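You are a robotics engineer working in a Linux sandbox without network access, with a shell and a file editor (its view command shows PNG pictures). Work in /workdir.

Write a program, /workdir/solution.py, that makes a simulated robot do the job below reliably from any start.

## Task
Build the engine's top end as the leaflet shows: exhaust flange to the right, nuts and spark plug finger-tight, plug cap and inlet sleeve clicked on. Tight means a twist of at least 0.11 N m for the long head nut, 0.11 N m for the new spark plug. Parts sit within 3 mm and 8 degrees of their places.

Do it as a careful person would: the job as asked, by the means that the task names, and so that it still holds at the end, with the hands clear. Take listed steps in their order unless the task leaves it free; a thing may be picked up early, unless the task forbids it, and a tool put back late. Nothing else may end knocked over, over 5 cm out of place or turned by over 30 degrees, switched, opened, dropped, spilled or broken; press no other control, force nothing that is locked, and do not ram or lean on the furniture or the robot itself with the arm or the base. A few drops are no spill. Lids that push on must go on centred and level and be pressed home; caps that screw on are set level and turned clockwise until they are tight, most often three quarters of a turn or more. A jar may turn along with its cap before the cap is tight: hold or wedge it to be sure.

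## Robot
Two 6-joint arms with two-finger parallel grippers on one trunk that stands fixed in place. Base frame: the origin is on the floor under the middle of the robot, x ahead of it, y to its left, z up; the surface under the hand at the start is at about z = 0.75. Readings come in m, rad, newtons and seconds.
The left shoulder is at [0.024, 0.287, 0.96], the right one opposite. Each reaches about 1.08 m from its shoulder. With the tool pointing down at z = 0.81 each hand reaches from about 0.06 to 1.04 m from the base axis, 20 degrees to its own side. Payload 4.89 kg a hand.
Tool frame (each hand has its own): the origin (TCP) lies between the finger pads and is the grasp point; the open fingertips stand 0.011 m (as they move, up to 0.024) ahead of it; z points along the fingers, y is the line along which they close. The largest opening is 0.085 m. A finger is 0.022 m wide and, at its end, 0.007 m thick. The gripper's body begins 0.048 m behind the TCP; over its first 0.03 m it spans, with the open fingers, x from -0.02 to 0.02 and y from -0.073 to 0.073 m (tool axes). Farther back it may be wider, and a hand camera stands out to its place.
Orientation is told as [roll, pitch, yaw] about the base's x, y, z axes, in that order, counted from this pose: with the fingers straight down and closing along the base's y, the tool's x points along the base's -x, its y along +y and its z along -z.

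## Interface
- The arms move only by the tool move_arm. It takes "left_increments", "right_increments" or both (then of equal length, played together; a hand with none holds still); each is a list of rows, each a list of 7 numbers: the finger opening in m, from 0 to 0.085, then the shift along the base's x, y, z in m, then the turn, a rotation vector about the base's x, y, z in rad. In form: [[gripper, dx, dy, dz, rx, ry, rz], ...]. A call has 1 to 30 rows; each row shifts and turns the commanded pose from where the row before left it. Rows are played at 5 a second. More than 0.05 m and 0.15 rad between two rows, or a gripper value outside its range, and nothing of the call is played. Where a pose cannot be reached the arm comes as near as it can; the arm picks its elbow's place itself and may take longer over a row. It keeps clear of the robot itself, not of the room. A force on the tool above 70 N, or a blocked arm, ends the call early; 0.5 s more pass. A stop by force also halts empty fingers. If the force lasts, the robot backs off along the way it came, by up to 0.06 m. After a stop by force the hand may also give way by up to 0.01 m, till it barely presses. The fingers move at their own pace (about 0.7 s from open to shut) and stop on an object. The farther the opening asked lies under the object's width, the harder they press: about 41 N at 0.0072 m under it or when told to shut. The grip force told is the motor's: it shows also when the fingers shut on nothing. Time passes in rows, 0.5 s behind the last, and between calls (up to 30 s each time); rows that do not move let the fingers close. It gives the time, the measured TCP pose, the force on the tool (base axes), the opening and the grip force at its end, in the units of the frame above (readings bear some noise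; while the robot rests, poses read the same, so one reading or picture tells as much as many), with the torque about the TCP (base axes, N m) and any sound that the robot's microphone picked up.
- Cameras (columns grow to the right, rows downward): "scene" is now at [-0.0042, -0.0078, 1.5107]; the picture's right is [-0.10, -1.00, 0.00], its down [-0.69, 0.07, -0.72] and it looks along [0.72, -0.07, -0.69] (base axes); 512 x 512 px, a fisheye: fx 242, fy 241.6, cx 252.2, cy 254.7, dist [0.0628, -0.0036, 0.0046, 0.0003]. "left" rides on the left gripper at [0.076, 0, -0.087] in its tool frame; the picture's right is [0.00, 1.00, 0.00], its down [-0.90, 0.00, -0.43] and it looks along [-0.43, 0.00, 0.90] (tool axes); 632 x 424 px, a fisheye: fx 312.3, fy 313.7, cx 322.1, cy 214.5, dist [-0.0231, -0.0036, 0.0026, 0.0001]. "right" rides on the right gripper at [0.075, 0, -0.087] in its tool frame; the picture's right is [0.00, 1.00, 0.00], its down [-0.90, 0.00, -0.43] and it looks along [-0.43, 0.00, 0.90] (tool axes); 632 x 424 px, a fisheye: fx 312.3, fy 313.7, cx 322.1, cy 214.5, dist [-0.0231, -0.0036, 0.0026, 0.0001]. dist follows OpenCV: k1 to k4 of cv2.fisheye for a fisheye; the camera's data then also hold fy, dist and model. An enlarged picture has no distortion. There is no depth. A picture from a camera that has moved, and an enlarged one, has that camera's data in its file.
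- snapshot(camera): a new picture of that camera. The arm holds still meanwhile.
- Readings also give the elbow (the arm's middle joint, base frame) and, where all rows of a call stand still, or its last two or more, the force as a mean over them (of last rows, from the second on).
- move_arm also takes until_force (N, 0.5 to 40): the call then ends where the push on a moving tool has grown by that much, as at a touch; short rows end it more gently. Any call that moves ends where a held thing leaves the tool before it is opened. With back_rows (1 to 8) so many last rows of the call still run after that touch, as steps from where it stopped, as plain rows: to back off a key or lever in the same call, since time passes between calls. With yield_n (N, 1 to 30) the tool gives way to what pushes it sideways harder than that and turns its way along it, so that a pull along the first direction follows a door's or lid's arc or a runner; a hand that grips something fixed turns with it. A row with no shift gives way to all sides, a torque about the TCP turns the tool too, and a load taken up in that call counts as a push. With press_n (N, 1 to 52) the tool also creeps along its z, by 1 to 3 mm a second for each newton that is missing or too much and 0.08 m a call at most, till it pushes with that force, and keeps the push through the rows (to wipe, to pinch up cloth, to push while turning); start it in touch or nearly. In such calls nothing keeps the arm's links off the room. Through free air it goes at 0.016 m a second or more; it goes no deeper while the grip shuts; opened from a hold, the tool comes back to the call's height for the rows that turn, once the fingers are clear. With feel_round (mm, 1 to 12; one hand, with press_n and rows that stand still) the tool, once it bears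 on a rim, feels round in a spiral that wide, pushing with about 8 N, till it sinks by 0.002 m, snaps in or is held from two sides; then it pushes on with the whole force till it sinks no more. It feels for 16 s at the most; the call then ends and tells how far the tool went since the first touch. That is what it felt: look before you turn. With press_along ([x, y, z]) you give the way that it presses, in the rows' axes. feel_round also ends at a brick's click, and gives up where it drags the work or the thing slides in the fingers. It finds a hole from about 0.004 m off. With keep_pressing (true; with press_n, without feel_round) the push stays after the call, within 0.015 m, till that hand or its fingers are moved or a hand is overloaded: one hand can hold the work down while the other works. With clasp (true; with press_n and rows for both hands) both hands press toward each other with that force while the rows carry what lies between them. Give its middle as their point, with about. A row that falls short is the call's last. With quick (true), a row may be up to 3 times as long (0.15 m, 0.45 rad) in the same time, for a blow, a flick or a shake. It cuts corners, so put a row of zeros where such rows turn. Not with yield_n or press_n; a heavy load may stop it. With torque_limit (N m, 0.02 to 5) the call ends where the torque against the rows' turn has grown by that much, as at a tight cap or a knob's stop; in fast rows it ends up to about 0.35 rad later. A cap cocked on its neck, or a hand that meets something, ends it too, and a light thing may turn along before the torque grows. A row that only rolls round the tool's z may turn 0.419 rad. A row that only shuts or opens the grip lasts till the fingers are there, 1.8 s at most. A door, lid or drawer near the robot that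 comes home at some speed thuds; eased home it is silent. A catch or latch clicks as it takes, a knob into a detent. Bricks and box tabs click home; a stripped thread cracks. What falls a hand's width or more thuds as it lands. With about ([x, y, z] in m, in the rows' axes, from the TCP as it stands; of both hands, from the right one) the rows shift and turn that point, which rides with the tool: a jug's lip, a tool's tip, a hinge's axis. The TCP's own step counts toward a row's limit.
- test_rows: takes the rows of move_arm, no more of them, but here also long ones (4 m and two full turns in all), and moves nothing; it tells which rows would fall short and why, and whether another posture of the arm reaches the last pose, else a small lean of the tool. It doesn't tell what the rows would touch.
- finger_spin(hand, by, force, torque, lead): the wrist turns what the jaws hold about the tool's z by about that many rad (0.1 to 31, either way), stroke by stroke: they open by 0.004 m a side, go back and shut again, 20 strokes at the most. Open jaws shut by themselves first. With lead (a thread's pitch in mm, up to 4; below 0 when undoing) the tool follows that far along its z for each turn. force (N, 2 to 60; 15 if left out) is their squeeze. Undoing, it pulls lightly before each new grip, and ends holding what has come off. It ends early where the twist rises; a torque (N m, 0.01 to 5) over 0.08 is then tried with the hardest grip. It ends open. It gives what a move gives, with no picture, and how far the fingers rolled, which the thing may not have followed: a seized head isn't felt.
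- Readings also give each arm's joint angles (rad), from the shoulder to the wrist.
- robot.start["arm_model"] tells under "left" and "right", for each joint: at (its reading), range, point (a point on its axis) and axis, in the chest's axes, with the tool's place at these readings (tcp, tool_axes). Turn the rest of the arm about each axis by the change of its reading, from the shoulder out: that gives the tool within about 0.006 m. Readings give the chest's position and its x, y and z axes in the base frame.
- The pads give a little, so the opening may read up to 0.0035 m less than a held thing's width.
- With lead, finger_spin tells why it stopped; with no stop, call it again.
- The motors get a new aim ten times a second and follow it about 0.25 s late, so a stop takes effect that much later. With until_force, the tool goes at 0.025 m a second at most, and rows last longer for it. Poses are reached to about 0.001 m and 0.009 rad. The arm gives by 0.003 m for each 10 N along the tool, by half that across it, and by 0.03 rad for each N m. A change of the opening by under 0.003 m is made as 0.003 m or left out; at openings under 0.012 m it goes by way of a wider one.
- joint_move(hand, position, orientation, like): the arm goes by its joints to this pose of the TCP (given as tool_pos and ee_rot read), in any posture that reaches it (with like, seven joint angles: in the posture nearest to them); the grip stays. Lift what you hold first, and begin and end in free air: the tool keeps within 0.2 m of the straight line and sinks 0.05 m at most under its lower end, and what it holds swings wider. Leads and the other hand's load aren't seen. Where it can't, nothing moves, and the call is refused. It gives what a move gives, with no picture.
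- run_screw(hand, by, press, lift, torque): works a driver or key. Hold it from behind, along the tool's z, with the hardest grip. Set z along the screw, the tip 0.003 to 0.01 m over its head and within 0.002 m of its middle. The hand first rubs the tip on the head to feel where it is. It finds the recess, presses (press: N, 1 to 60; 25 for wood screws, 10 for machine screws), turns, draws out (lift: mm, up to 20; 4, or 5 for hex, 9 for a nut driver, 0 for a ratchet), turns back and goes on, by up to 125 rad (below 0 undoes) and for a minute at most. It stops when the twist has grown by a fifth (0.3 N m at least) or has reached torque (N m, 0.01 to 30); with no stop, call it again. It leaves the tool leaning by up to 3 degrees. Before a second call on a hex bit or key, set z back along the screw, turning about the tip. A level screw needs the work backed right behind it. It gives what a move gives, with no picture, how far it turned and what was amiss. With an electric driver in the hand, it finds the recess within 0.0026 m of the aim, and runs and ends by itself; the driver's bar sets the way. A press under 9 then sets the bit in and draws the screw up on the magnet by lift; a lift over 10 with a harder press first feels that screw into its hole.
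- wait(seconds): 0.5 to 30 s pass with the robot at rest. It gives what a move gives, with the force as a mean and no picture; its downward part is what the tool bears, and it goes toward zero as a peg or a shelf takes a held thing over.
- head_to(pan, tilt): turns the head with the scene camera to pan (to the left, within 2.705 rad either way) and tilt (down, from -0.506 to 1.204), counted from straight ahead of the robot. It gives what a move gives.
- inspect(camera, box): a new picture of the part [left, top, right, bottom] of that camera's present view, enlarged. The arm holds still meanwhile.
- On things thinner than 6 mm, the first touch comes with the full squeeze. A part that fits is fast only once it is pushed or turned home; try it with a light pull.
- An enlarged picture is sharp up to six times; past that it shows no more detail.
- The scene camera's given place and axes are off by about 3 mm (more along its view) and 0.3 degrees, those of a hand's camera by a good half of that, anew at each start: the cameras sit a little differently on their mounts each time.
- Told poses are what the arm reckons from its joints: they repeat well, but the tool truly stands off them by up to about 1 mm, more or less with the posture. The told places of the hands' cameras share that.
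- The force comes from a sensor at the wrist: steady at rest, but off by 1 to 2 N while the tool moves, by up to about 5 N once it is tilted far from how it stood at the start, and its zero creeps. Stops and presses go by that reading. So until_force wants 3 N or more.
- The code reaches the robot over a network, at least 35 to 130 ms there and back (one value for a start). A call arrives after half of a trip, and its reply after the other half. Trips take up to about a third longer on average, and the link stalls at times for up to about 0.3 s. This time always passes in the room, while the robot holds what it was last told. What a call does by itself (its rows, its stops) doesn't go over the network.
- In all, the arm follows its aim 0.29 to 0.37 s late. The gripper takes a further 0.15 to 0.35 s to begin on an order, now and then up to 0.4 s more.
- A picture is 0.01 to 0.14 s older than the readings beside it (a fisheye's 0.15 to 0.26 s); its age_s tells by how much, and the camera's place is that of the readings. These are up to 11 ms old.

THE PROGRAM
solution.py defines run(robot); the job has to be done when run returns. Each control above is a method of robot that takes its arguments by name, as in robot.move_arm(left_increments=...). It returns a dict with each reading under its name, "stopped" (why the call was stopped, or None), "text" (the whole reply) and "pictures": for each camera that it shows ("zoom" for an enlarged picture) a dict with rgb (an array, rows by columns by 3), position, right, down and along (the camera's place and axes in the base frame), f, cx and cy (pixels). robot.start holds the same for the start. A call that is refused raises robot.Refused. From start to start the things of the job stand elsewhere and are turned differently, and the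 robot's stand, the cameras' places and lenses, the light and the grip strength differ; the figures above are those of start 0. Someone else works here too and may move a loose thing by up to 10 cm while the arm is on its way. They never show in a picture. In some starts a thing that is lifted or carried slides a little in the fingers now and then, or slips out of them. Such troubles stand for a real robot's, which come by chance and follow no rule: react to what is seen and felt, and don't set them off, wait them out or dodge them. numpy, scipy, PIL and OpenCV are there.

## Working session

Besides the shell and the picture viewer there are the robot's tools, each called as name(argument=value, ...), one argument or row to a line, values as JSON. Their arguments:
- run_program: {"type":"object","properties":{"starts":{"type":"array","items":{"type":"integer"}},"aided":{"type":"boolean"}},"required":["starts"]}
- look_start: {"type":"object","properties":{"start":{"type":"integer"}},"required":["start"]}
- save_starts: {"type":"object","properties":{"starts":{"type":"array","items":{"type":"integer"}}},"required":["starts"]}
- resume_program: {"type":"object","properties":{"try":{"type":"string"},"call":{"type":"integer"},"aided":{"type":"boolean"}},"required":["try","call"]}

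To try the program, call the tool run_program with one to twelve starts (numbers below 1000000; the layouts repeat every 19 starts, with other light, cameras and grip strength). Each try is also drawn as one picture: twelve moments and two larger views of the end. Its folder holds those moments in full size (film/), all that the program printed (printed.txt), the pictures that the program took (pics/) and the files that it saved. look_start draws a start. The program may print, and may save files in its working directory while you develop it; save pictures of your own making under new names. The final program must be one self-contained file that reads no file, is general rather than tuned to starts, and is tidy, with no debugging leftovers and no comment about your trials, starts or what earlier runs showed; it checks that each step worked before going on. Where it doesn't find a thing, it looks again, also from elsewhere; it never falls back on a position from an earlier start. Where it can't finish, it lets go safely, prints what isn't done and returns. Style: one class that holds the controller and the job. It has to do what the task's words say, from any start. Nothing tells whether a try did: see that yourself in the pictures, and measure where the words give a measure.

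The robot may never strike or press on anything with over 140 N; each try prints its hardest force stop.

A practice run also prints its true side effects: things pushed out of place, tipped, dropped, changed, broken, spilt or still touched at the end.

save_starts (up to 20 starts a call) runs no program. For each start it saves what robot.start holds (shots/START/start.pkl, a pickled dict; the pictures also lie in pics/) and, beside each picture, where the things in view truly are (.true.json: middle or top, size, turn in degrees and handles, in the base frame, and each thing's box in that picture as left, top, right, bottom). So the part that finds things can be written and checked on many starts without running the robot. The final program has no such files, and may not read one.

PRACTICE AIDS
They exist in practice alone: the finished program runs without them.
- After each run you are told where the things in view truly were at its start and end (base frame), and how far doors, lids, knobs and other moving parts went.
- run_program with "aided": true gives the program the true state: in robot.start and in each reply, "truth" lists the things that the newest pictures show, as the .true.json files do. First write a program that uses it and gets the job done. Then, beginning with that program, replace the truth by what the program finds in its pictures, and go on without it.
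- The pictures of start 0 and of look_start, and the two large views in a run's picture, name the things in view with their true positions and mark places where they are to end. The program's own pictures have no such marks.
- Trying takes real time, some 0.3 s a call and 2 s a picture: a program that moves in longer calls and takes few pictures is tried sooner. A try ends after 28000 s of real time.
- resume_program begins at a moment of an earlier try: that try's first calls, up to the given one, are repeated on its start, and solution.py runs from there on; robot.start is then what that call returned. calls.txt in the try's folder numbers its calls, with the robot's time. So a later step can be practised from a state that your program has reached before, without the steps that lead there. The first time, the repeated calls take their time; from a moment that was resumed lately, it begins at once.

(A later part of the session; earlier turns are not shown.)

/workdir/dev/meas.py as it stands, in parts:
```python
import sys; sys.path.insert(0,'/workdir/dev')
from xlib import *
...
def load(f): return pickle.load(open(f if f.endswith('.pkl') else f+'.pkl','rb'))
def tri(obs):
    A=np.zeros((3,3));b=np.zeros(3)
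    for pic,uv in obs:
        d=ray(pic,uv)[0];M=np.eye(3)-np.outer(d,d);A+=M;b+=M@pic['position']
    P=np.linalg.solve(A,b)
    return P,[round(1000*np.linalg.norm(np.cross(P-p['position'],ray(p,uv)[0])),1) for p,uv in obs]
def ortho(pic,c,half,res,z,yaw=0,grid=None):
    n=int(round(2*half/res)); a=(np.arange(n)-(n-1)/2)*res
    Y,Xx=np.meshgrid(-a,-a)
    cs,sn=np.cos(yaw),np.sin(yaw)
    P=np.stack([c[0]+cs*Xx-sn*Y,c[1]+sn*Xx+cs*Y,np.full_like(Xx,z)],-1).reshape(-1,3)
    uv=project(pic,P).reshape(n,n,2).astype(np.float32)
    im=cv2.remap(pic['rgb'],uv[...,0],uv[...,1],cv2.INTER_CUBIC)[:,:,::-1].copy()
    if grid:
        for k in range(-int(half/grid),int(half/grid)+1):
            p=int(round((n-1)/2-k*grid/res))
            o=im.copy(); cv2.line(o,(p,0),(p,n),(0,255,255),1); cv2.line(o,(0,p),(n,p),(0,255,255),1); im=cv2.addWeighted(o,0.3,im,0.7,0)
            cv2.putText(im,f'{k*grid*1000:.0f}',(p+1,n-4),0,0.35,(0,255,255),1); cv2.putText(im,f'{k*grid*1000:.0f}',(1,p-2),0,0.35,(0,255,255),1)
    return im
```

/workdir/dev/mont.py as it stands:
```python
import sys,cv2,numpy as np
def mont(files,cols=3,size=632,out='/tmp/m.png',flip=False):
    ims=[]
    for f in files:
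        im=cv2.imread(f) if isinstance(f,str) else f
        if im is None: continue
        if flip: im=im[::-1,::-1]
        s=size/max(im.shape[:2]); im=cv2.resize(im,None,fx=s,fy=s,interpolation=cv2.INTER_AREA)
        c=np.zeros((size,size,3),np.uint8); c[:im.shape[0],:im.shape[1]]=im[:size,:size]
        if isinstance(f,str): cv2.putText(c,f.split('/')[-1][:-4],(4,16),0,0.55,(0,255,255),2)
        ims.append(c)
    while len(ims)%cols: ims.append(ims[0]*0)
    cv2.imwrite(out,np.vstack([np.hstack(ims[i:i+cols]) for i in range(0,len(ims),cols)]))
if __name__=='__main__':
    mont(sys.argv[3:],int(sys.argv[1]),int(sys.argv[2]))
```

View /tmp/m.png

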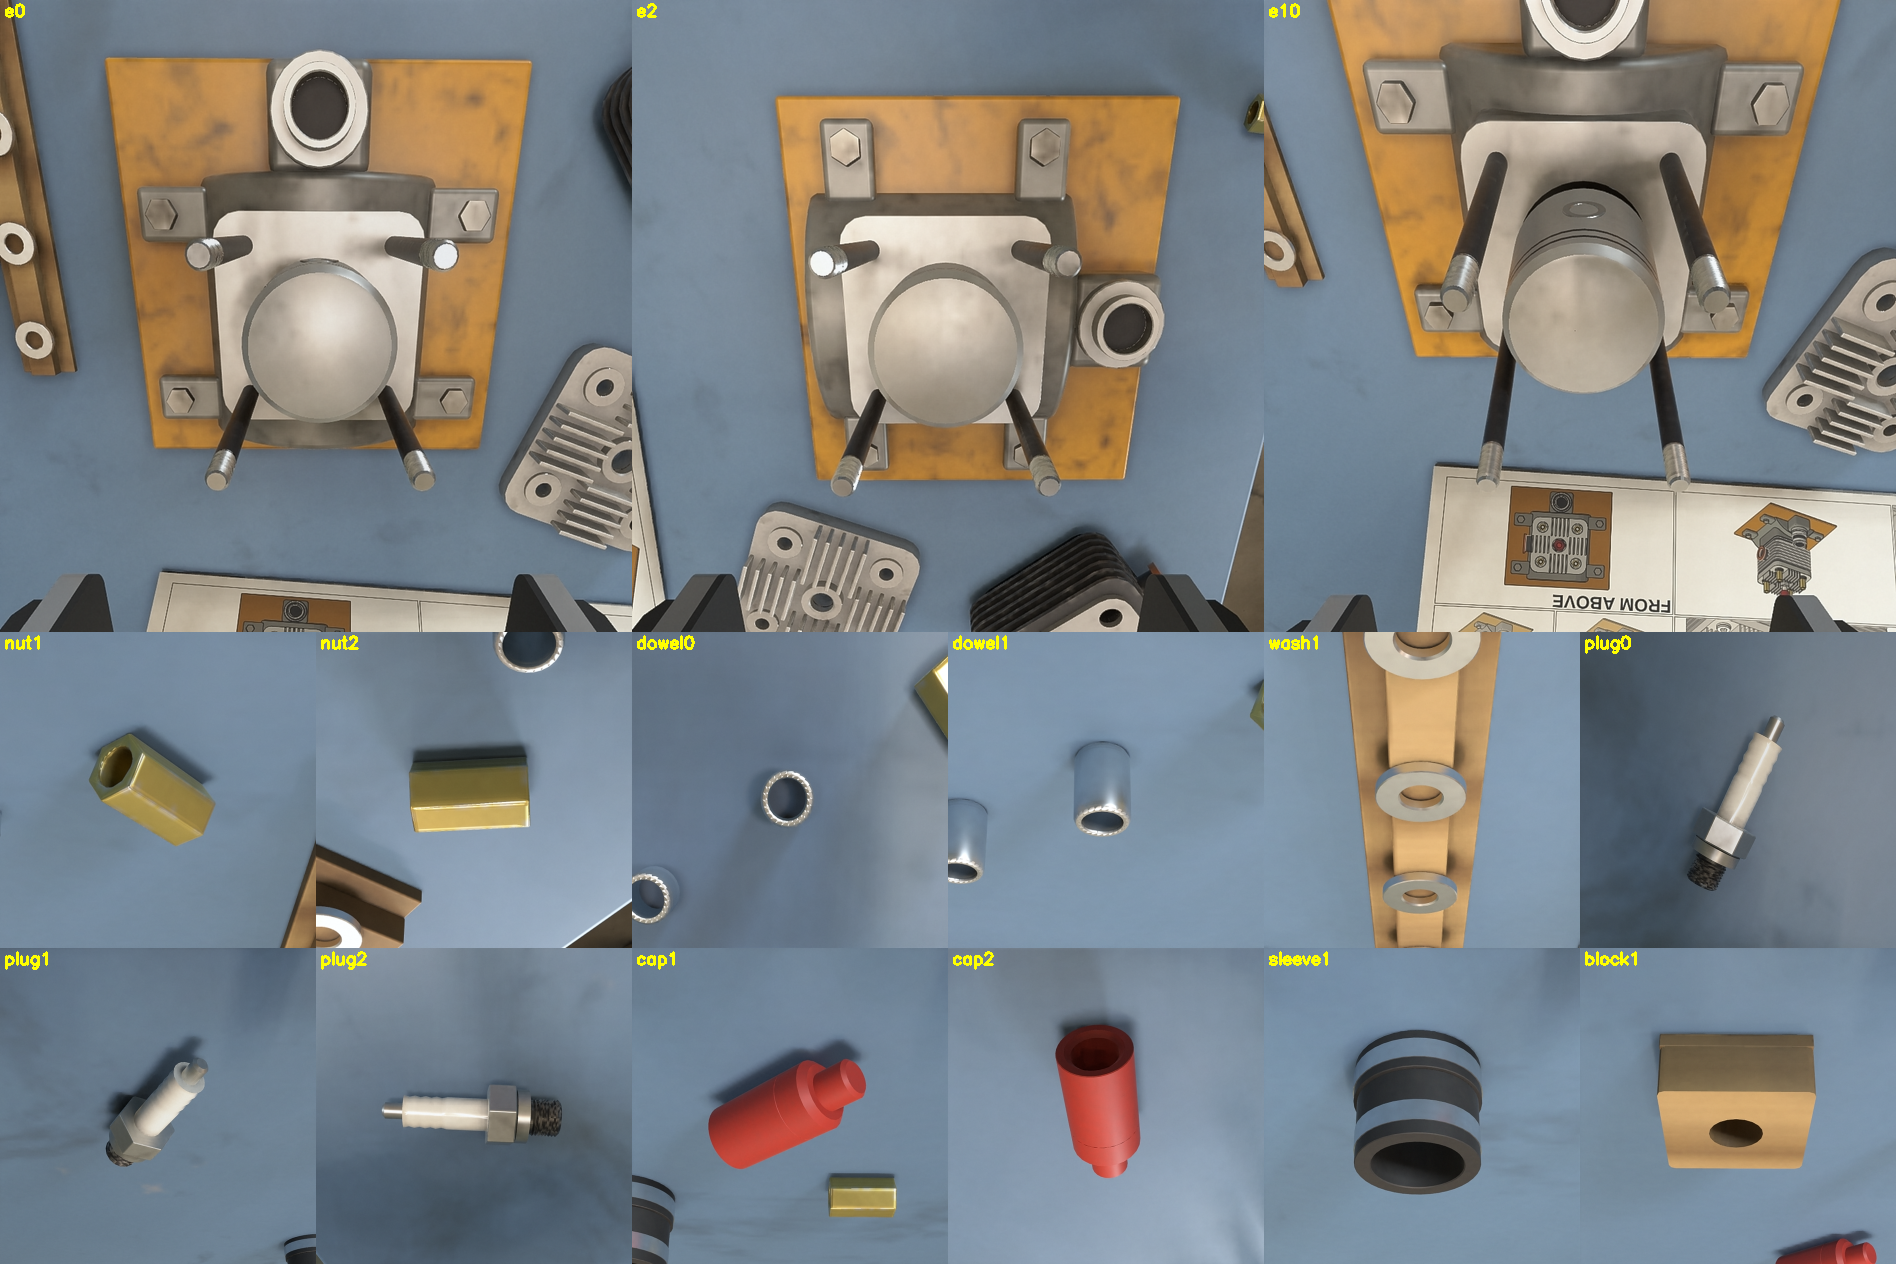

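```bash
mkdir -p /workdir/src && cd /workdir && cat > src/a_geo.py <<'E'
# ---------------------------------------------------------------- geometry

def unit(v):
    v = np.asarray(v, float)
    return v / np.maximum(np.linalg.norm(v, axis=-1, keepdims=True), 1e-12)


def wrap(angle, period=2 * np.pi):
    return (angle + period / 2) % period - period / 2


def heading(angle):
    return np.array([np.cos(angle), np.sin(angle), 0.0])


def turn(vector):
    return cv2.Rodrigues(np.asarray(vector, float))[0]


def turn_between(a, b):
    """The rotation vector that takes orientation a to orientation b."""
    return Rotation.from_matrix(b @ a.T).as_rotvec()


def angle_between(a, b):
    return float(np.arccos(np.clip(unit(a) @ unit(b), -1, 1)))


def swing(a, b):
    """The shortest rotation vector from direction a to direction b."""
    return unit(np.cross(a, b)) * angle_between(a, b)


def frame(position=(0, 0, 0), axes=np.eye(3)):
    pose = np.eye(4)
    pose[:3, :3], pose[:3, 3] = axes, position
    return pose


def upright(position, yaw=0.0):
    return frame(position, turn(UP * yaw))


def lying(position, yaw):
    """A pose whose z axis lies level along the heading, with its x axis up."""
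    along = heading(yaw)
    return frame(position, np.column_stack([UP, np.cross(along, UP), along]))


def downward(position, yaw=0.0, lean=0.0):
    """A tool pose with the camera on the side of the heading; lean tips the hand to that side."""
    return frame(position, turn(UP * yaw) @ turn([0, lean, 0]) @ np.diag([1.0, -1.0, -1.0]))


def shifted(pose, by):
    return frame(pose[:3, 3] + by, pose[:3, :3])


def carry(pose, points):
    return np.asarray(points, float) @ pose[:3, :3].T + pose[:3, 3]


def yaw_of(pose):
    return float(np.arctan2(pose[1, 0], pose[0, 0]))


def inverse(pose):
    return frame(-pose[:3, :3].T @ pose[:3, 3], pose[:3, :3].T)


# ---------------------------------------------------------------- pictures

def project(view, points):
    local = (np.asarray(points, float) - view.pose[:3, 3]) @ view.pose[:3, :3]
    if view.dist is None:
        scale = 1 / np.maximum(local[..., 2], 1e-3)
    else:
        radius = np.maximum(np.hypot(local[..., 0], local[..., 1]), 1e-9)
        angle = np.arctan2(radius, local[..., 2])
        scale = angle * np.polyval([*view.dist[::-1], 1], angle ** 2) / radius
    return local[..., :2] * scale[..., None] * view.focal + view.centre


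def sample(view, pixels):
    """Colours at an array (rows, columns, 2) of pixel places; NaN outside the picture."""
    pixels = np.clip(pixels, -9, 9999).astype(np.float32)
    return cv2.remap(view.image, pixels[..., 0], pixels[..., 1], cv2.INTER_LINEAR,
                     borderMode=cv2.BORDER_CONSTANT, borderValue=(np.nan,) * 3)


def colours(view, points):
    return sample(view, project(view, points)[None])[0]


def plan_grid(pose, half, step):
    """Points of a square patch in the xy plane of a pose; rows run along x, columns along y."""
    count = int(round(half / step))
    line = np.arange(-count, count + 1) * step
    x, y = np.meshgrid(line, line, indexing="ij")
    return carry(pose, np.stack([x, y, np.zeros_like(x)], -1))


# ---------------------------------------------------------------- edge models
# An edge set has rows of (point, tangent, shade). Shade +1 or -1 asks for the brighter side to
# lie right or left of the tangent as the camera sees it; 0 takes either.

def ring(radius, z=0.0, x=0.0, y=0.0, shade=0, count=32, arc=(0, 2 * np.pi)):
    """A circle about z; seen from above, shade +1 means brighter outside."""
    a = arc[0] + (np.arange(count) + 0.5) * (arc[1] - arc[0]) / count
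    c, s, one = np.cos(a), np.sin(a), np.ones(count)
    return np.column_stack([x + radius * c, y + radius * s, z * one, -s, c, 0 * one, shade * one])


def line(a, b, shade=0, count=12):
    a, b = np.asarray(a, float), np.asarray(b, float)
    points = a + np.outer((np.arange(count) + 0.5) / count, b - a)
    return np.column_stack([points, np.tile([*unit(b - a), shade], (count, 1))])


def outline(corners, z, shade=0, count=12, trim=0.0):
    """The sides of a polygon given counter-clockwise, each cut short by trim at both ends."""
    corners = np.column_stack([corners, np.full(len(corners), z)])
    return np.vstack([line(a + trim * unit(b - a), b - trim * unit(b - a), shade, count)
                      for a, b in zip(corners, np.roll(corners, -1, 0))])


def flanks(eye, radius, low, high, x=0.0, y=0.0, shade=0, count=10):
    """The two outlines of a cylinder along z as seen from eye; shade +1 means brighter outside."""
    bearing = np.arctan2(eye[1] - y, eye[0] - x)
    spread = np.arccos(radius / max(np.hypot(eye[0] - x, eye[1] - y), 1.5 * radius))
    right, left = ([x + radius * np.cos(a), y + radius * np.sin(a)] for a in (bearing + spread, bearing - spread))
    return np.vstack([line([*right, low], [*right, high], shade, count), line([*left, high], [*left, low], shade, count)])


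def placed(pose, edges):
    return np.column_stack([carry(pose, edges[:, :3]), edges[:, 3:6] @ pose[:3, :3].T, edges[:, 6]])


def edge_pixels(view, edges):
    """Where edges fall in a picture, their normals there, and pixels per metre at each."""
    at = project(view, edges[:, :3])
    along = unit(project(view, edges[:, :3] + 1e-4 * edges[:, 3:6]) - at)
    scale = view.focal[0] / np.linalg.norm(edges[:, :3] - view.pose[:3, 3], axis=1)
    return at, np.column_stack([-along[:, 1], along[:, 0]]), scale


def edge_contrast(view, at, normal, shade, offsets):
    """The step in colour across each edge at each offset along its normal."""
    along = np.column_stack([normal[:, 1], -normal[:, 0]])
    places = at[:, None] + offsets[None, :, None] * normal[:, None]
    step = sum(sample(view, places + normal[:, None] + k * along[:, None])
               - sample(view, places - normal[:, None] + k * along[:, None]) for k in (-1.5, 0, 1.5)) / 3
    size = np.linalg.norm(step, axis=-1)
    return np.where(step.sum(-1) * shade[:, None] < 0, 0 * size, size)


def find_edges(view, edges, reach):
    """For each model edge: the nearest clear picture edge within reach (m), its normal and a weight."""
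    at, normal, scale = edge_pixels(view, edges)
    span = np.maximum(reach * scale, 1.5)
    offsets = np.arange(-int(span.max() + 1.5), int(span.max() + 1.5) + 1, dtype=float)
    size = np.nan_to_num(edge_contrast(view, at, normal, edges[:, 6], offsets))
    before, middle, after = size[:, :-2], size[:, 1:-1], size[:, 2:]
    nearness = np.exp(-0.5 * (offsets[1:-1] / span[:, None] / 0.7) ** 2) * (abs(offsets[1:-1]) <= span[:, None] + 0.5)
    merit = np.sqrt(middle) * nearness * ((middle >= before) & (middle > after))
    rows, best = np.arange(len(at)), merit.argmax(1)
    b, m, a = before[rows, best], middle[rows, best], after[rows, best]
    offset = offsets[1:-1][best] + np.clip(0.5 * (a - b) / np.maximum(2 * m - a - b, 1e-6), -0.5, 0.5)
    weight = np.clip((m - FAINT_EDGE) / (3 * FAINT_EDGE), 0, 1) * (merit[rows, best] > 0)
    return at + offset[:, None] * normal, normal / scale[:, None], weight


def fit_edges(scene, spread, reaches):
    """Find the values that lay a model's edges on the pictures' edges.

    scene(values) lists (view, edges); spread says how far each value may stray from zero.
    Gives the values and the share of the edges that then have a picture edge close by.
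    """
    spread = np.asarray(spread, float)
    values = np.zeros(len(spread))
    for reach in reaches:
        found = [find_edges(view, edges, reach) for view, edges in scene(values)]
        weight = np.concatenate([w for _, _, w in found])

        def misses(trial):
            return np.concatenate([((project(view, edges[:, :3]) - target) * normal).sum(1)
                                   for (view, edges), (target, normal, _) in zip(scene(trial), found)])

        miss = misses(values)
        slope = np.column_stack([(misses(values + 1e-3 * nudge) - miss) / 1e-3 for nudge in np.diag(spread)])
        step = np.zeros(len(spread))
        for width in (reach, reach / 2, reach / 3, reach / 3):
            trust = weight / (1 + ((miss + slope @ step) / width) ** 2) ** 2 / EDGE_NOISE ** 2
            step = -np.linalg.solve(slope.T @ (slope * trust[:, None]) + np.eye(len(spread)),
                                    slope.T @ (trust * miss) + values / spread)
        values = values + step * spread
    close = abs(miss + slope @ step) < max(0.6 * reaches[-1], 0.0002)
    return values, float(np.mean(close * np.minimum(2 * weight, 1)))
E
cat > dev/t.py <<'E'
import sys,pickle,glob,json,os,time
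sys.path.insert(0,'/workdir/dev')
import numpy as np, cv2
from types import SimpleNamespace
from scipy.spatial.transform import Rotation
from mont import mont
np.set_printoptions(precision=4,suppress=True,linewidth=170)
UP=np.array([0,0,1.]); FAINT_EDGE=0.02; EDGE_NOISE=0.0005; MM=0.001
exec(open('/workdir/src/a_geo.py').read())
def mkview(pic):
    v=SimpleNamespace(image=cv2.GaussianBlur(pic['rgb'].astype(np.float32)/255,(0,0),0.7),pose=frame(pic['position'],np.column_stack([pic['right'],pic['down'],pic['along']])),
      focal=np.array([pic['f'],pic.get('fy',pic['f'])]),centre=np.array([pic['cx'],pic['cy']]),dist=pic.get('dist'))
    if 'tool' in pic: v.tool=frame(*pic['tool'])
    return v
def lv(f): return mkview(pickle.load(open(f+'.pkl','rb')))
def moved(v,d):
    return SimpleNamespace(**{**vars(v),'pose':v.pose@frame(d[:3],turn(d[3:6]))})
def draw(v,edges,s=1,col=(0,255,0),im=None):
    if im is None:
        im=(np.clip(v.image,0,1)*255).astype(np.uint8)[:,:,::-1].copy()
        if s!=1: im=cv2.resize(im,None,fx=s,fy=s,interpolation=cv2.INTER_CUBIC)
    for p in project(v,edges[:,:3]):
        if np.all(abs(p)<5000): cv2.circle(im,tuple(np.round(((p+0.5)*s-0.5)*16).astype(int)),16,col,-1,cv2.LINE_AA,4)
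    return im
def ortho(v,pose,half,step,grid=None):
    im=np.nan_to_num(sample(v,project(v,plan_grid(pose,half,step))))[::-1,::-1,::-1]
    im=(np.clip(im,0,1)*255).astype(np.uint8).copy(); n=im.shape[0]
    if grid:
        for k in range(-int(half/grid),int(half/grid)+1):
            p=int(round((n-1)/2-k*grid/step))
            o=im.copy(); cv2.line(o,(p,0),(p,n),(0,255,255),1); cv2.line(o,(0,p),(n,p),(0,255,255),1); im=cv2.addWeighted(o,0.25,im,0.75,0)
            cv2.putText(im,f'{k*grid*1000:.0f}',(p+1,n-4),0,0.35,(0,255,255),1); cv2.putText(im,f'{k*grid*1000:.0f}',(1,p-2),0,0.35,(0,255,255),1)
    return im
E
cat > dev/m_engine.py <<'E'
from t import *
D0=dict(bx0=-0.105,bx1=0.085,by=0.095,bz=0.004,pitch=0.033,sr=0.004,top=0.1545,tr=0.003,pz=0.1095,pr=0.024,sx=-0.082,sz=0.054,sr1=0.0105,sr2=0.0135,dz=0.049,dw=0.045)
names=list(D0)
def model(D,eye,level):
    b=outline([(D['bx0'],-D['by']),(D['bx1'],-D['by']),(D['bx1'],D['by']),(D['bx0'],D['by'])],D['bz'],count=24)
    if level==0: return b
    e=[b,ring(D['pr'],D['pz'],shade=-1,count=48),ring(D['sr1'],D['sz'],D['sx'],shade=1),ring(D['sr2'],D['sz'],D['sx'])]
    w=D['dw']; e.append(outline([(-w,-w),(w,-w),(w,w),(-w,w)],D['dz'],shade=-1,count=16,trim=0.012))
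    for sx in(-1,1):
        for sy in(-1,1):
            e.append(flanks(eye,D['sr'],0.10,0.135,sx*D['pitch'],sy*D['pitch'],shade=1))
            e.append(ring(D['tr'],D['top'],sx*D['pitch'],sy*D['pitch'],count=16))
    return np.vstack(e)
def run(views,free=True):
    x0=np.zeros(10+len(names)); x0[6:9]=[0.7747,-0.0715,0.75]; x0[10:]=list(D0.values())
    for level,reaches in [(0,[.008,.005,.003,.002]),(1,[.003,.002,.0015,.001,.0007,.0005,.0005])]:
        def scene(d):
            x=x0+d; D=dict(zip(names,x[10:])); T=upright(x[6:9],x[9])
            out=[]
            for v in views:
                v=moved(v,x[:6]); out.append((v,placed(T,model(D,carry(inverse(T),v.pose[:3,3]),level))))
            return out
        sp=[.002]*3+[.004]*3+[.005,.005,1e-6,.01]+[.003 if free else 1e-7]*len(names)
        if level==0: sp[13]=1e-6
        d,q=fit_edges(scene,sp,reaches); sc=scene(d); x0=x0+d
        print(q,x0[:6]*1000,x0[6:10]); 
    print({n:round(float(v)*1000,2) for n,v in zip(names,x0[10:])})
    return x0,sc
if __name__=='__main__':
    x,sc=run([lv(f'/workdir/runs/004_start0/e{k}') for k in range(11)])
    mont([draw(*sc[k]) for k in (0,4,10)],3,632)
    x2,sc=run([lv(f'/workdir/runs/004_start0/le{k}') for k in range(4)])
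    pickle.dump({'right':x[:6],'left':x2[:6]},open('/tmp/cal0.pkl','wb'))
E
cd dev && time python3 m_engine.py
```

```text
0.8863587379455566 [ 1.1318  1.4232  1.5103  1.8144  4.4644 -0.4673] [ 0.7701 -0.0691  0.75   -0.0019]
0.32425034046173096 [1.0078 1.704  2.6468 2.8138 4.5695 0.2145] [ 0.7705 -0.0691  0.75   -0.0026]
{'bx0': -103.41, 'bx1': 81.17, 'by': 95.19, 'bz': 6.02, 'pitch': 32.33, 'sr': 4.01, 'top': 154.81, 'tr': 0.95, 'pz': 110.04, 'pr': 24.74, 'sx': -81.17, 'sz': 52.77, 'sr1': 11.15, 'sr2': 13.39, 'dz': 50.22, 'dw': 45.52}
0.8303589820861816 [-0.0402  2.114  -0.9276  2.3743 -0.05   -3.4536] [ 0.7704 -0.0695  0.75   -0.0012]
0.6593185067176819 [-0.1913  2.4421 -0.5439  3.9307  0.4808 -3.678 ] [ 0.7745 -0.0695  0.75   -0.0004]
{'bx0': -107.53, 'bx1': 77.78, 'by': 95.64, 'bz': 3.47, 'pitch': 32.45, 'sr': 3.89, 'top': 152.9, 'tr': 2.95, 'pz': 109.72, 'pr': 25.62, 'sx': -85.24, 'sz': 51.38, 'sr1': 11.25, 'sr2': 13.32, 'dz': 47.71, 'dw': 45.85}
real	0m5.447s
user	0m5.434s
sys	0m0.221s
```

View /tmp/m.png

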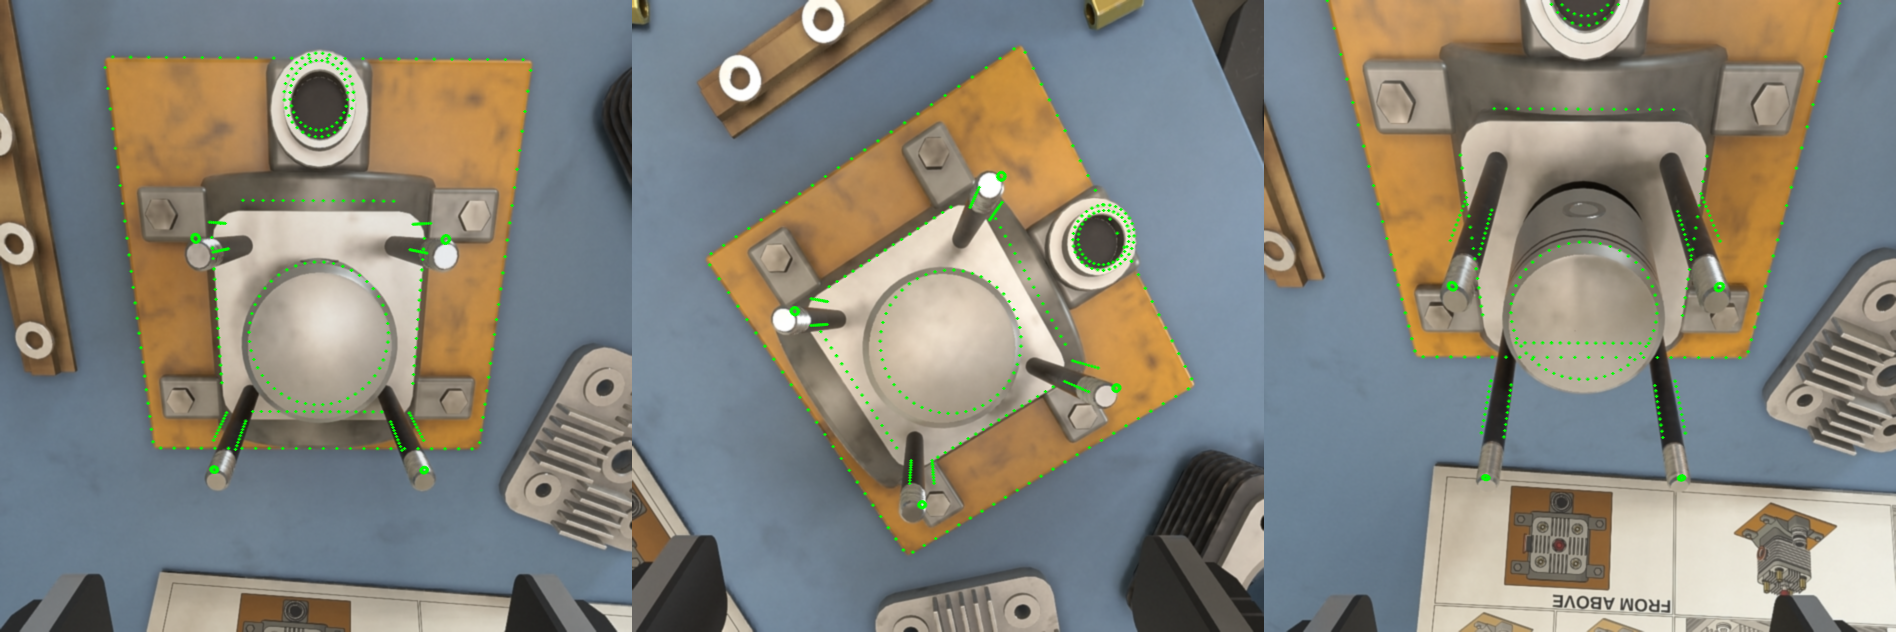

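```bash
cd /workdir/dev && sed -i 's/bx0=-0.105,bx1=0.085,by=0.095,bz=0.004/bx0=-0.108,bx1=0.077,by=0.095,bz=0.005/; s/sx=-0.082,sz=0.054,sr1=0.0105,sr2=0.0135,dz=0.049/sx=-0.083,sz=0.055,sr1=0.011,sr2=0.0135,dz=0.049/; s/pr=0.024/pr=0.0245/; s/\[0.7747,-0.0715,0.75\]/[0.775,-0.069,0.75]/' m_engine.py && python3 m_engine.py
```

```text
0.8853564858436584 [ 1.143   1.2826  2.3709  1.8341  4.5087 -0.6649] [ 0.7749 -0.0691  0.75   -0.0017]
0.7283645272254944 [0.8545 1.0539 4.0086 1.7592 5.0418 0.3156] [ 0.7743 -0.0691  0.75   -0.0024]
{'bx0': -106.25, 'bx1': 76.7, 'by': 94.35, 'bz': 7.28, 'pitch': 32.06, 'sr': 3.86, 'top': 154.58, 'tr': 2.93, 'pz': 111.85, 'pr': 25.3, 'sx': -80.84, 'sz': 56.14, 'sr1': 10.98, 'sr2': 13.47, 'dz': 50.46, 'dw': 45.25}
0.8312954306602478 [-0.0175  2.0568 -0.2134  2.2738 -0.3747 -2.6622] [ 0.7752 -0.0694  0.75   -0.0021]
0.7499046921730042 [-0.1801  2.4429 -0.7138  3.8652  0.3936 -3.6527] [ 0.7745 -0.0695  0.75   -0.0005]
{'bx0': -107.64, 'bx1': 77.84, 'by': 95.73, 'bz': 3.33, 'pitch': 32.49, 'sr': 3.89, 'top': 152.88, 'tr': 2.95, 'pz': 109.65, 'pr': 25.65, 'sx': -81.89, 'sz': 53.1, 'sr1': 11.14, 'sr2': 13.62, 'dz': 47.61, 'dw': 45.9}
```

View /tmp/m.png

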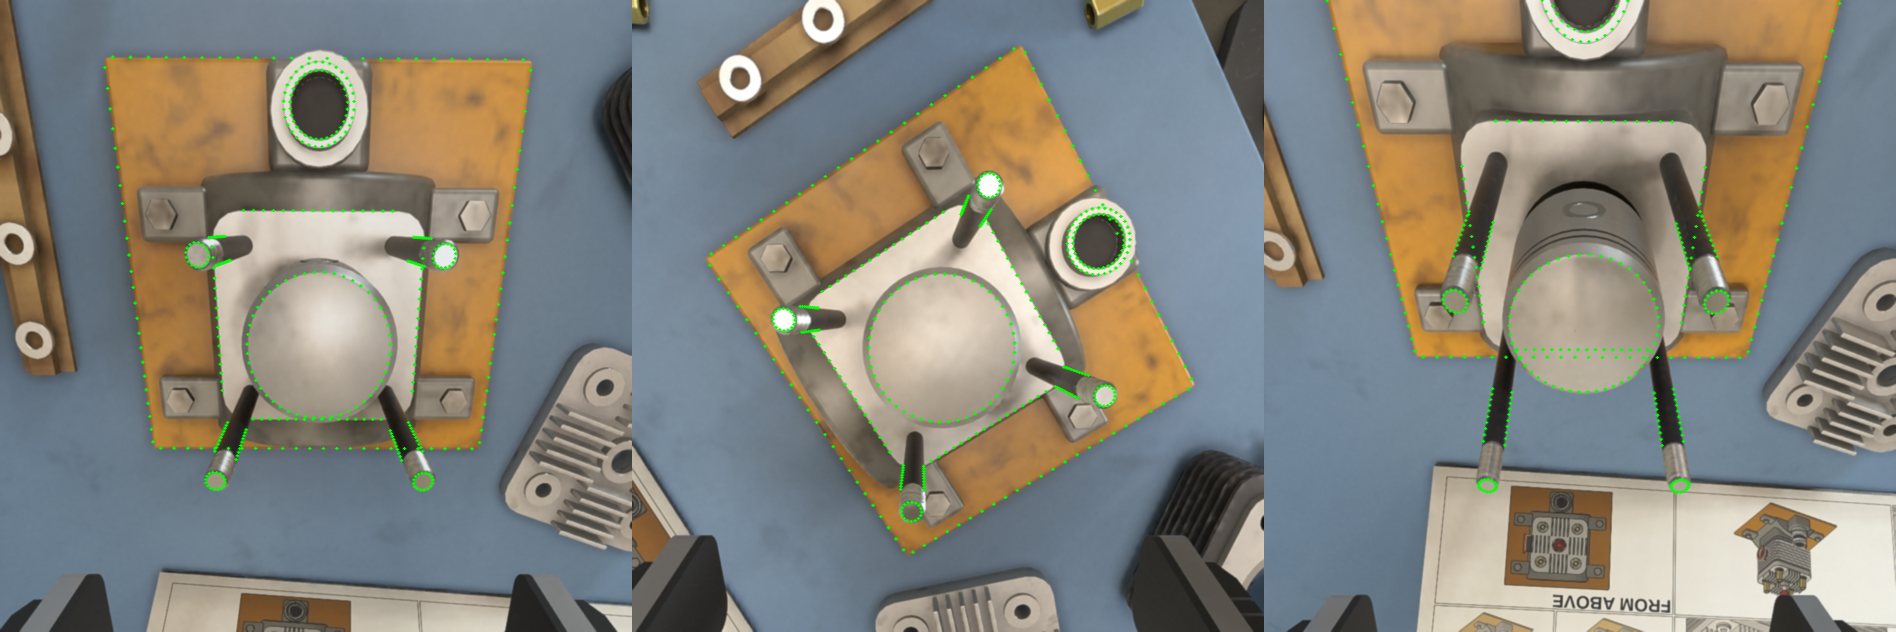

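```bash
cd /workdir/dev && cat > m_parts.py <<'E'
from t import *
cal=pickle.load(open('/tmp/cal0.pkl','rb'))
def sq(w): return [(-w,-w),(w,-w),(w,w),(-w,w)]
Q=[(1,1),(-1,1),(-1,-1),(1,-1)]
def fitpart(files,hand,T0,D0,model,fixed=(),reaches=(.003,.002,.0015,.001,.0007,.0005,.0004),zfree=1e-6):
    views=[moved(lv('/workdir/runs/004_start0/'+f),cal[hand]) for f in files]
    names=list(D0); n=len(views)
    def scene(d):
        D=dict(zip(names,np.array(list(D0.values()))*MM+d[4+3*n:])); T=frame(T0[:3,3]+d[:3],turn(UP*d[3])@T0[:3,:3]); out=[]
        for i,v in enumerate(views):
            v=SimpleNamespace(**{**vars(v),'pose':shifted(v.pose,d[4+3*i:7+3*i])})
            out.append((v,placed(T,model(SimpleNamespace(**D),carry(inverse(T),v.pose[:3,3])))))
        return out
    d,q=fit_edges(scene,[.003,.003,zfree,.03]+[.0002]*3*n+[1e-7 if k in fixed else .001 for k in names],reaches)
    print(files[0],round(q,2),T0[:3,3]+d[:3],d[3],d[4:4+3*n]*1000); print('   ',{k:round(float(D0[k]+x*1000),2) for k,x in zip(names,d[4+3*n:])})
    return [draw(*s) for s in scene(d)]
if __name__=='__main__':
    ims=[]
    gas=lambda D,e:np.vstack([outline(sq(D.w),D.z,trim=.012),ring(D.bore,D.z)]+[ring(D.h,D.z,a*D.p,b*D.p,count=16) for a,b in Q])
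    ims+=fitpart(['gg0','gg1'],'left',upright([.805,.265,.762]),dict(w=45,z=1.5,bore=28.5,h=6.5,p=32.5),gas,fixed=['w'])[:1]
    ims+=fitpart(['cg0','cg1','cg2'],'left',upright([.682,.265,.762]),dict(w=45,z=1.5,bore=28,h=5,p=32.5),gas,fixed=['w'])[:1]
    bar=lambda D,e:np.vstack([outline(sq(D.w),D.z,trim=.012,shade=-1),ring(D.bore,D.z),ring(D.b2,D.z2,shade=1)]+[ring(D.h,D.z,a*D.p,b*D.p,count=16,shade=1) for a,b in Q]+[placed(lying([D.fx,0,D.fz],0),ring(D.fr))])
    ims+=fitpart(['barrel0','barrel1','barrel2'],'left',upright([.6875,.121,.75],np.radians(-142))@frame([-.007,0,0]),dict(w=45,z=70,bore=31,b2=28,z2=67,h=6.5,p=32.5,fx=66,fz=32,fr=16),bar,reaches=(.005,.003,.002,.0015,.001,.0007,.0005))[:2]
    hd=lambda D,e:np.vstack([outline(sq(D.w),D.z,trim=.015),ring(D.bore,D.z3,shade=1),ring(D.b2,D.z3)]+[ring(r,D.z2,a*D.p,b*D.p,count=16) for a,b in Q for r in(D.h,D.h2)])
    ims+=fitpart(['head0','head1','head2'],'left',upright([.855,.105,.75],np.radians(160)),dict(w=52,z=12,z2=14,z3=16,bore=7.5,b2=12,h=4.7,h2=10.5,p=32.5),hd)[:2]
    mont(ims,3,632)
E
python3 m_parts.py
```

```text
gg0 0.8 [0.8044 0.2655 0.762 ] -0.0006536545875127746 [ 0.0065 -0.0389 -0.034  -0.0037  0.0365  0.0526]
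    {'w': 45.0, 'z': 1.04, 'bore': 29.28, 'h': 6.19, 'p': 32.51}
cg0 0.92 [0.6812 0.2655 0.762 ] -0.0008597456382714843 [ 0.0576  0.038   0.0403 -0.0586  0.0429 -0.0313  0.0045 -0.083   0.0014]
    {'w': 45.0, 'z': 1.24, 'bore': 28.8, 'h': 4.53, 'p': 32.44}
barrel0 0.97 [0.6921 0.1242 0.75  ] -0.0069568441114959394 [ 0.0563 -0.0979  0.0263 -0.055   0.1801 -0.0747  0.0027 -0.0774 -0.1014]
    {'w': 45.01, 'z': 69.68, 'bore': 28.49, 'b2': 28.48, 'z2': 69.64, 'h': 6.05, 'p': 32.47, 'fx': 65.75, 'fz': 33.43, 'fr': 17.72}
head0 0.79 [0.8541 0.1056 0.75  ] -0.005098313669548794 [-0.1469  0.065  -0.0053 -0.0523  0.0461 -0.0594  0.2032 -0.1137 -0.0241]
    {'w': 52.18, 'z': 11.89, 'z2': 14.74, 'z3': 17.59, 'bore': 7.42, 'b2': 12.7, 'h': 4.64, 'h2': 10.18, 'p': 32.6}
```

View /tmp/m.png

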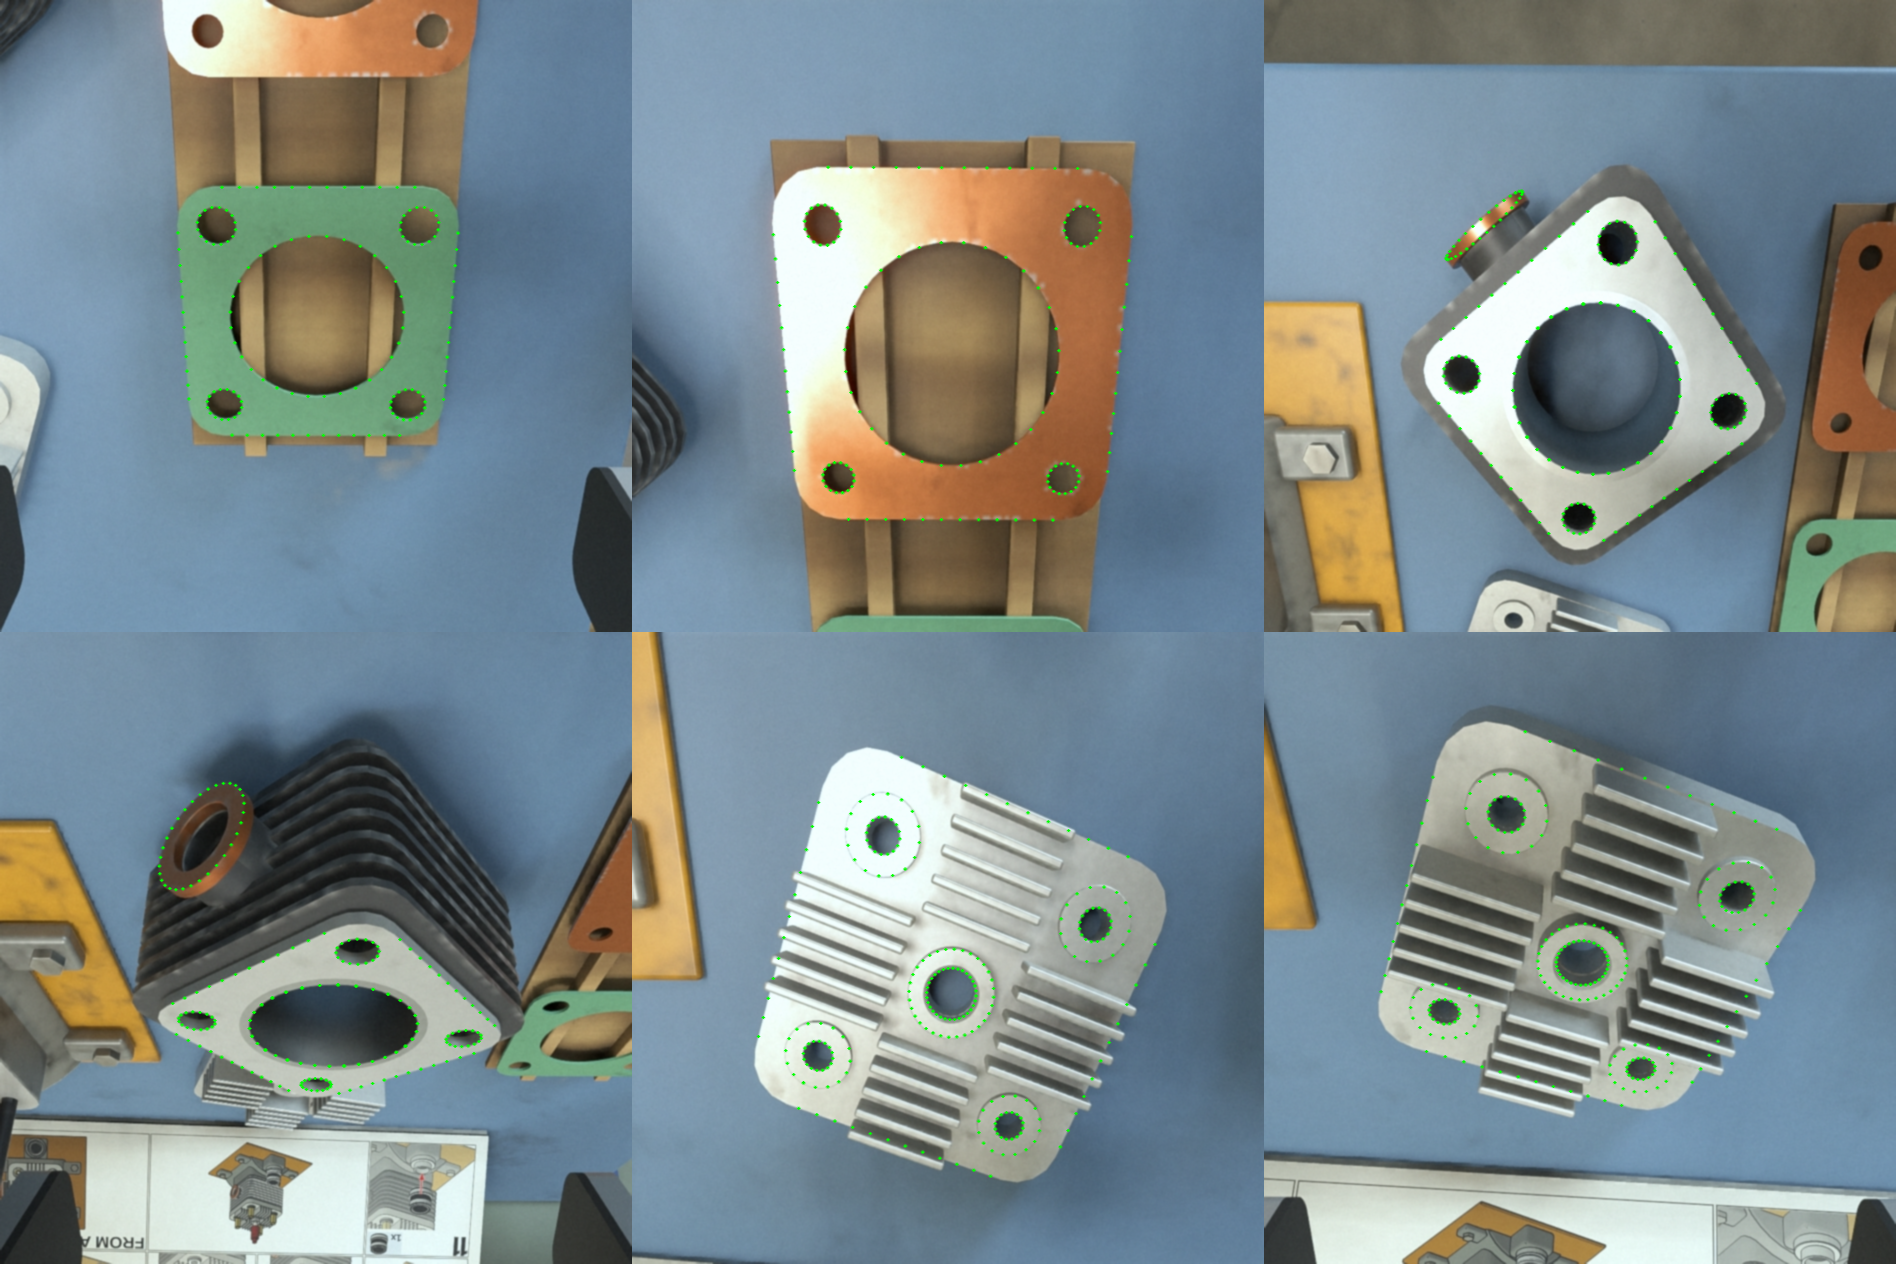

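```bash
cd /workdir/dev && cat > m2.py <<'E'
from m_parts import *
import m_engine as me
me.D0.update(bx0=-0.1076,bx1=0.0778,by=0.0957,bz=0.0036,pitch=0.0325,sr=0.0039,top=0.153,tr=0.003,pz=0.11,pr=0.02565,sx=-0.082,sz=0.0534,sr1=0.0111,sr2=0.0136,dz=0.048,dw=0.046)
x,sc=me.run([lv(f'/workdir/runs/004_start0/e{k}') for k in range(11)],free=False); cal['right']=x[:6]
x,sc=me.run([lv(f'/workdir/runs/004_start0/le{k}') for k in range(4)],free=False); cal['left']=x[:6]
pickle.dump(cal,open('/tmp/cal0.pkl','wb'))
L=lambda f:moved(lv('/workdir/runs/004_start0/'+f),cal['left'])
R=lambda f:moved(lv('/workdir/runs/004_start0/'+f),cal['right'])
B=upright([.6875,.121,.75],np.radians(-142))@frame([-.007,0,0]); B=upright([0.6921,0.1242,0.75],np.radians(-142)-0.007)
ims=[ortho(L('head0'),upright([0.8541,0.1056,0.78],np.radians(160)-0.005),0.058,0.000185,0.005),
 ortho(L('barrel1'),B@lying([0.052,0,0.035],0),0.058,0.000185,0.005),
 ortho(R('plug0'),upright([.683,-.541,.7605],np.radians(-117)),0.04,0.000127,0.005),
 ortho(R('cap0'),upright([.788,-.367,.76],np.radians(-49)),0.03,0.000095,0.005),
 ortho(L('cg0'),upright([.68,.2655,.762]),0.06,0.00019,0.005),
 ortho(R('f12'),R('f12').tool@lying([0.011,0,0],0),0.03,0.000095,0.005)]
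mont(ims,3,632)
E
python3 m2.py | grep -v '^{'
```

```text
0.8850988745689392 [ 0.9913  0.6218  3.2182  1.2026  5.216  -1.3943] [ 0.7743 -0.0691  0.75   -0.0006]
0.651929497718811 [ 0.7073  0.9616  3.0469  1.8238  5.9695 -0.9859] [ 0.7743 -0.0691  0.75   -0.0007]
0.8304846286773682 [-0.0338  2.1182 -1.0653  2.4911  0.0187 -3.7204] [ 0.7745 -0.0695  0.75   -0.001 ]
0.7365137338638306 [-0.2413  2.5015 -0.9723  3.6471  0.7482 -3.8642] [ 0.7745 -0.0695  0.75   -0.0002]
```

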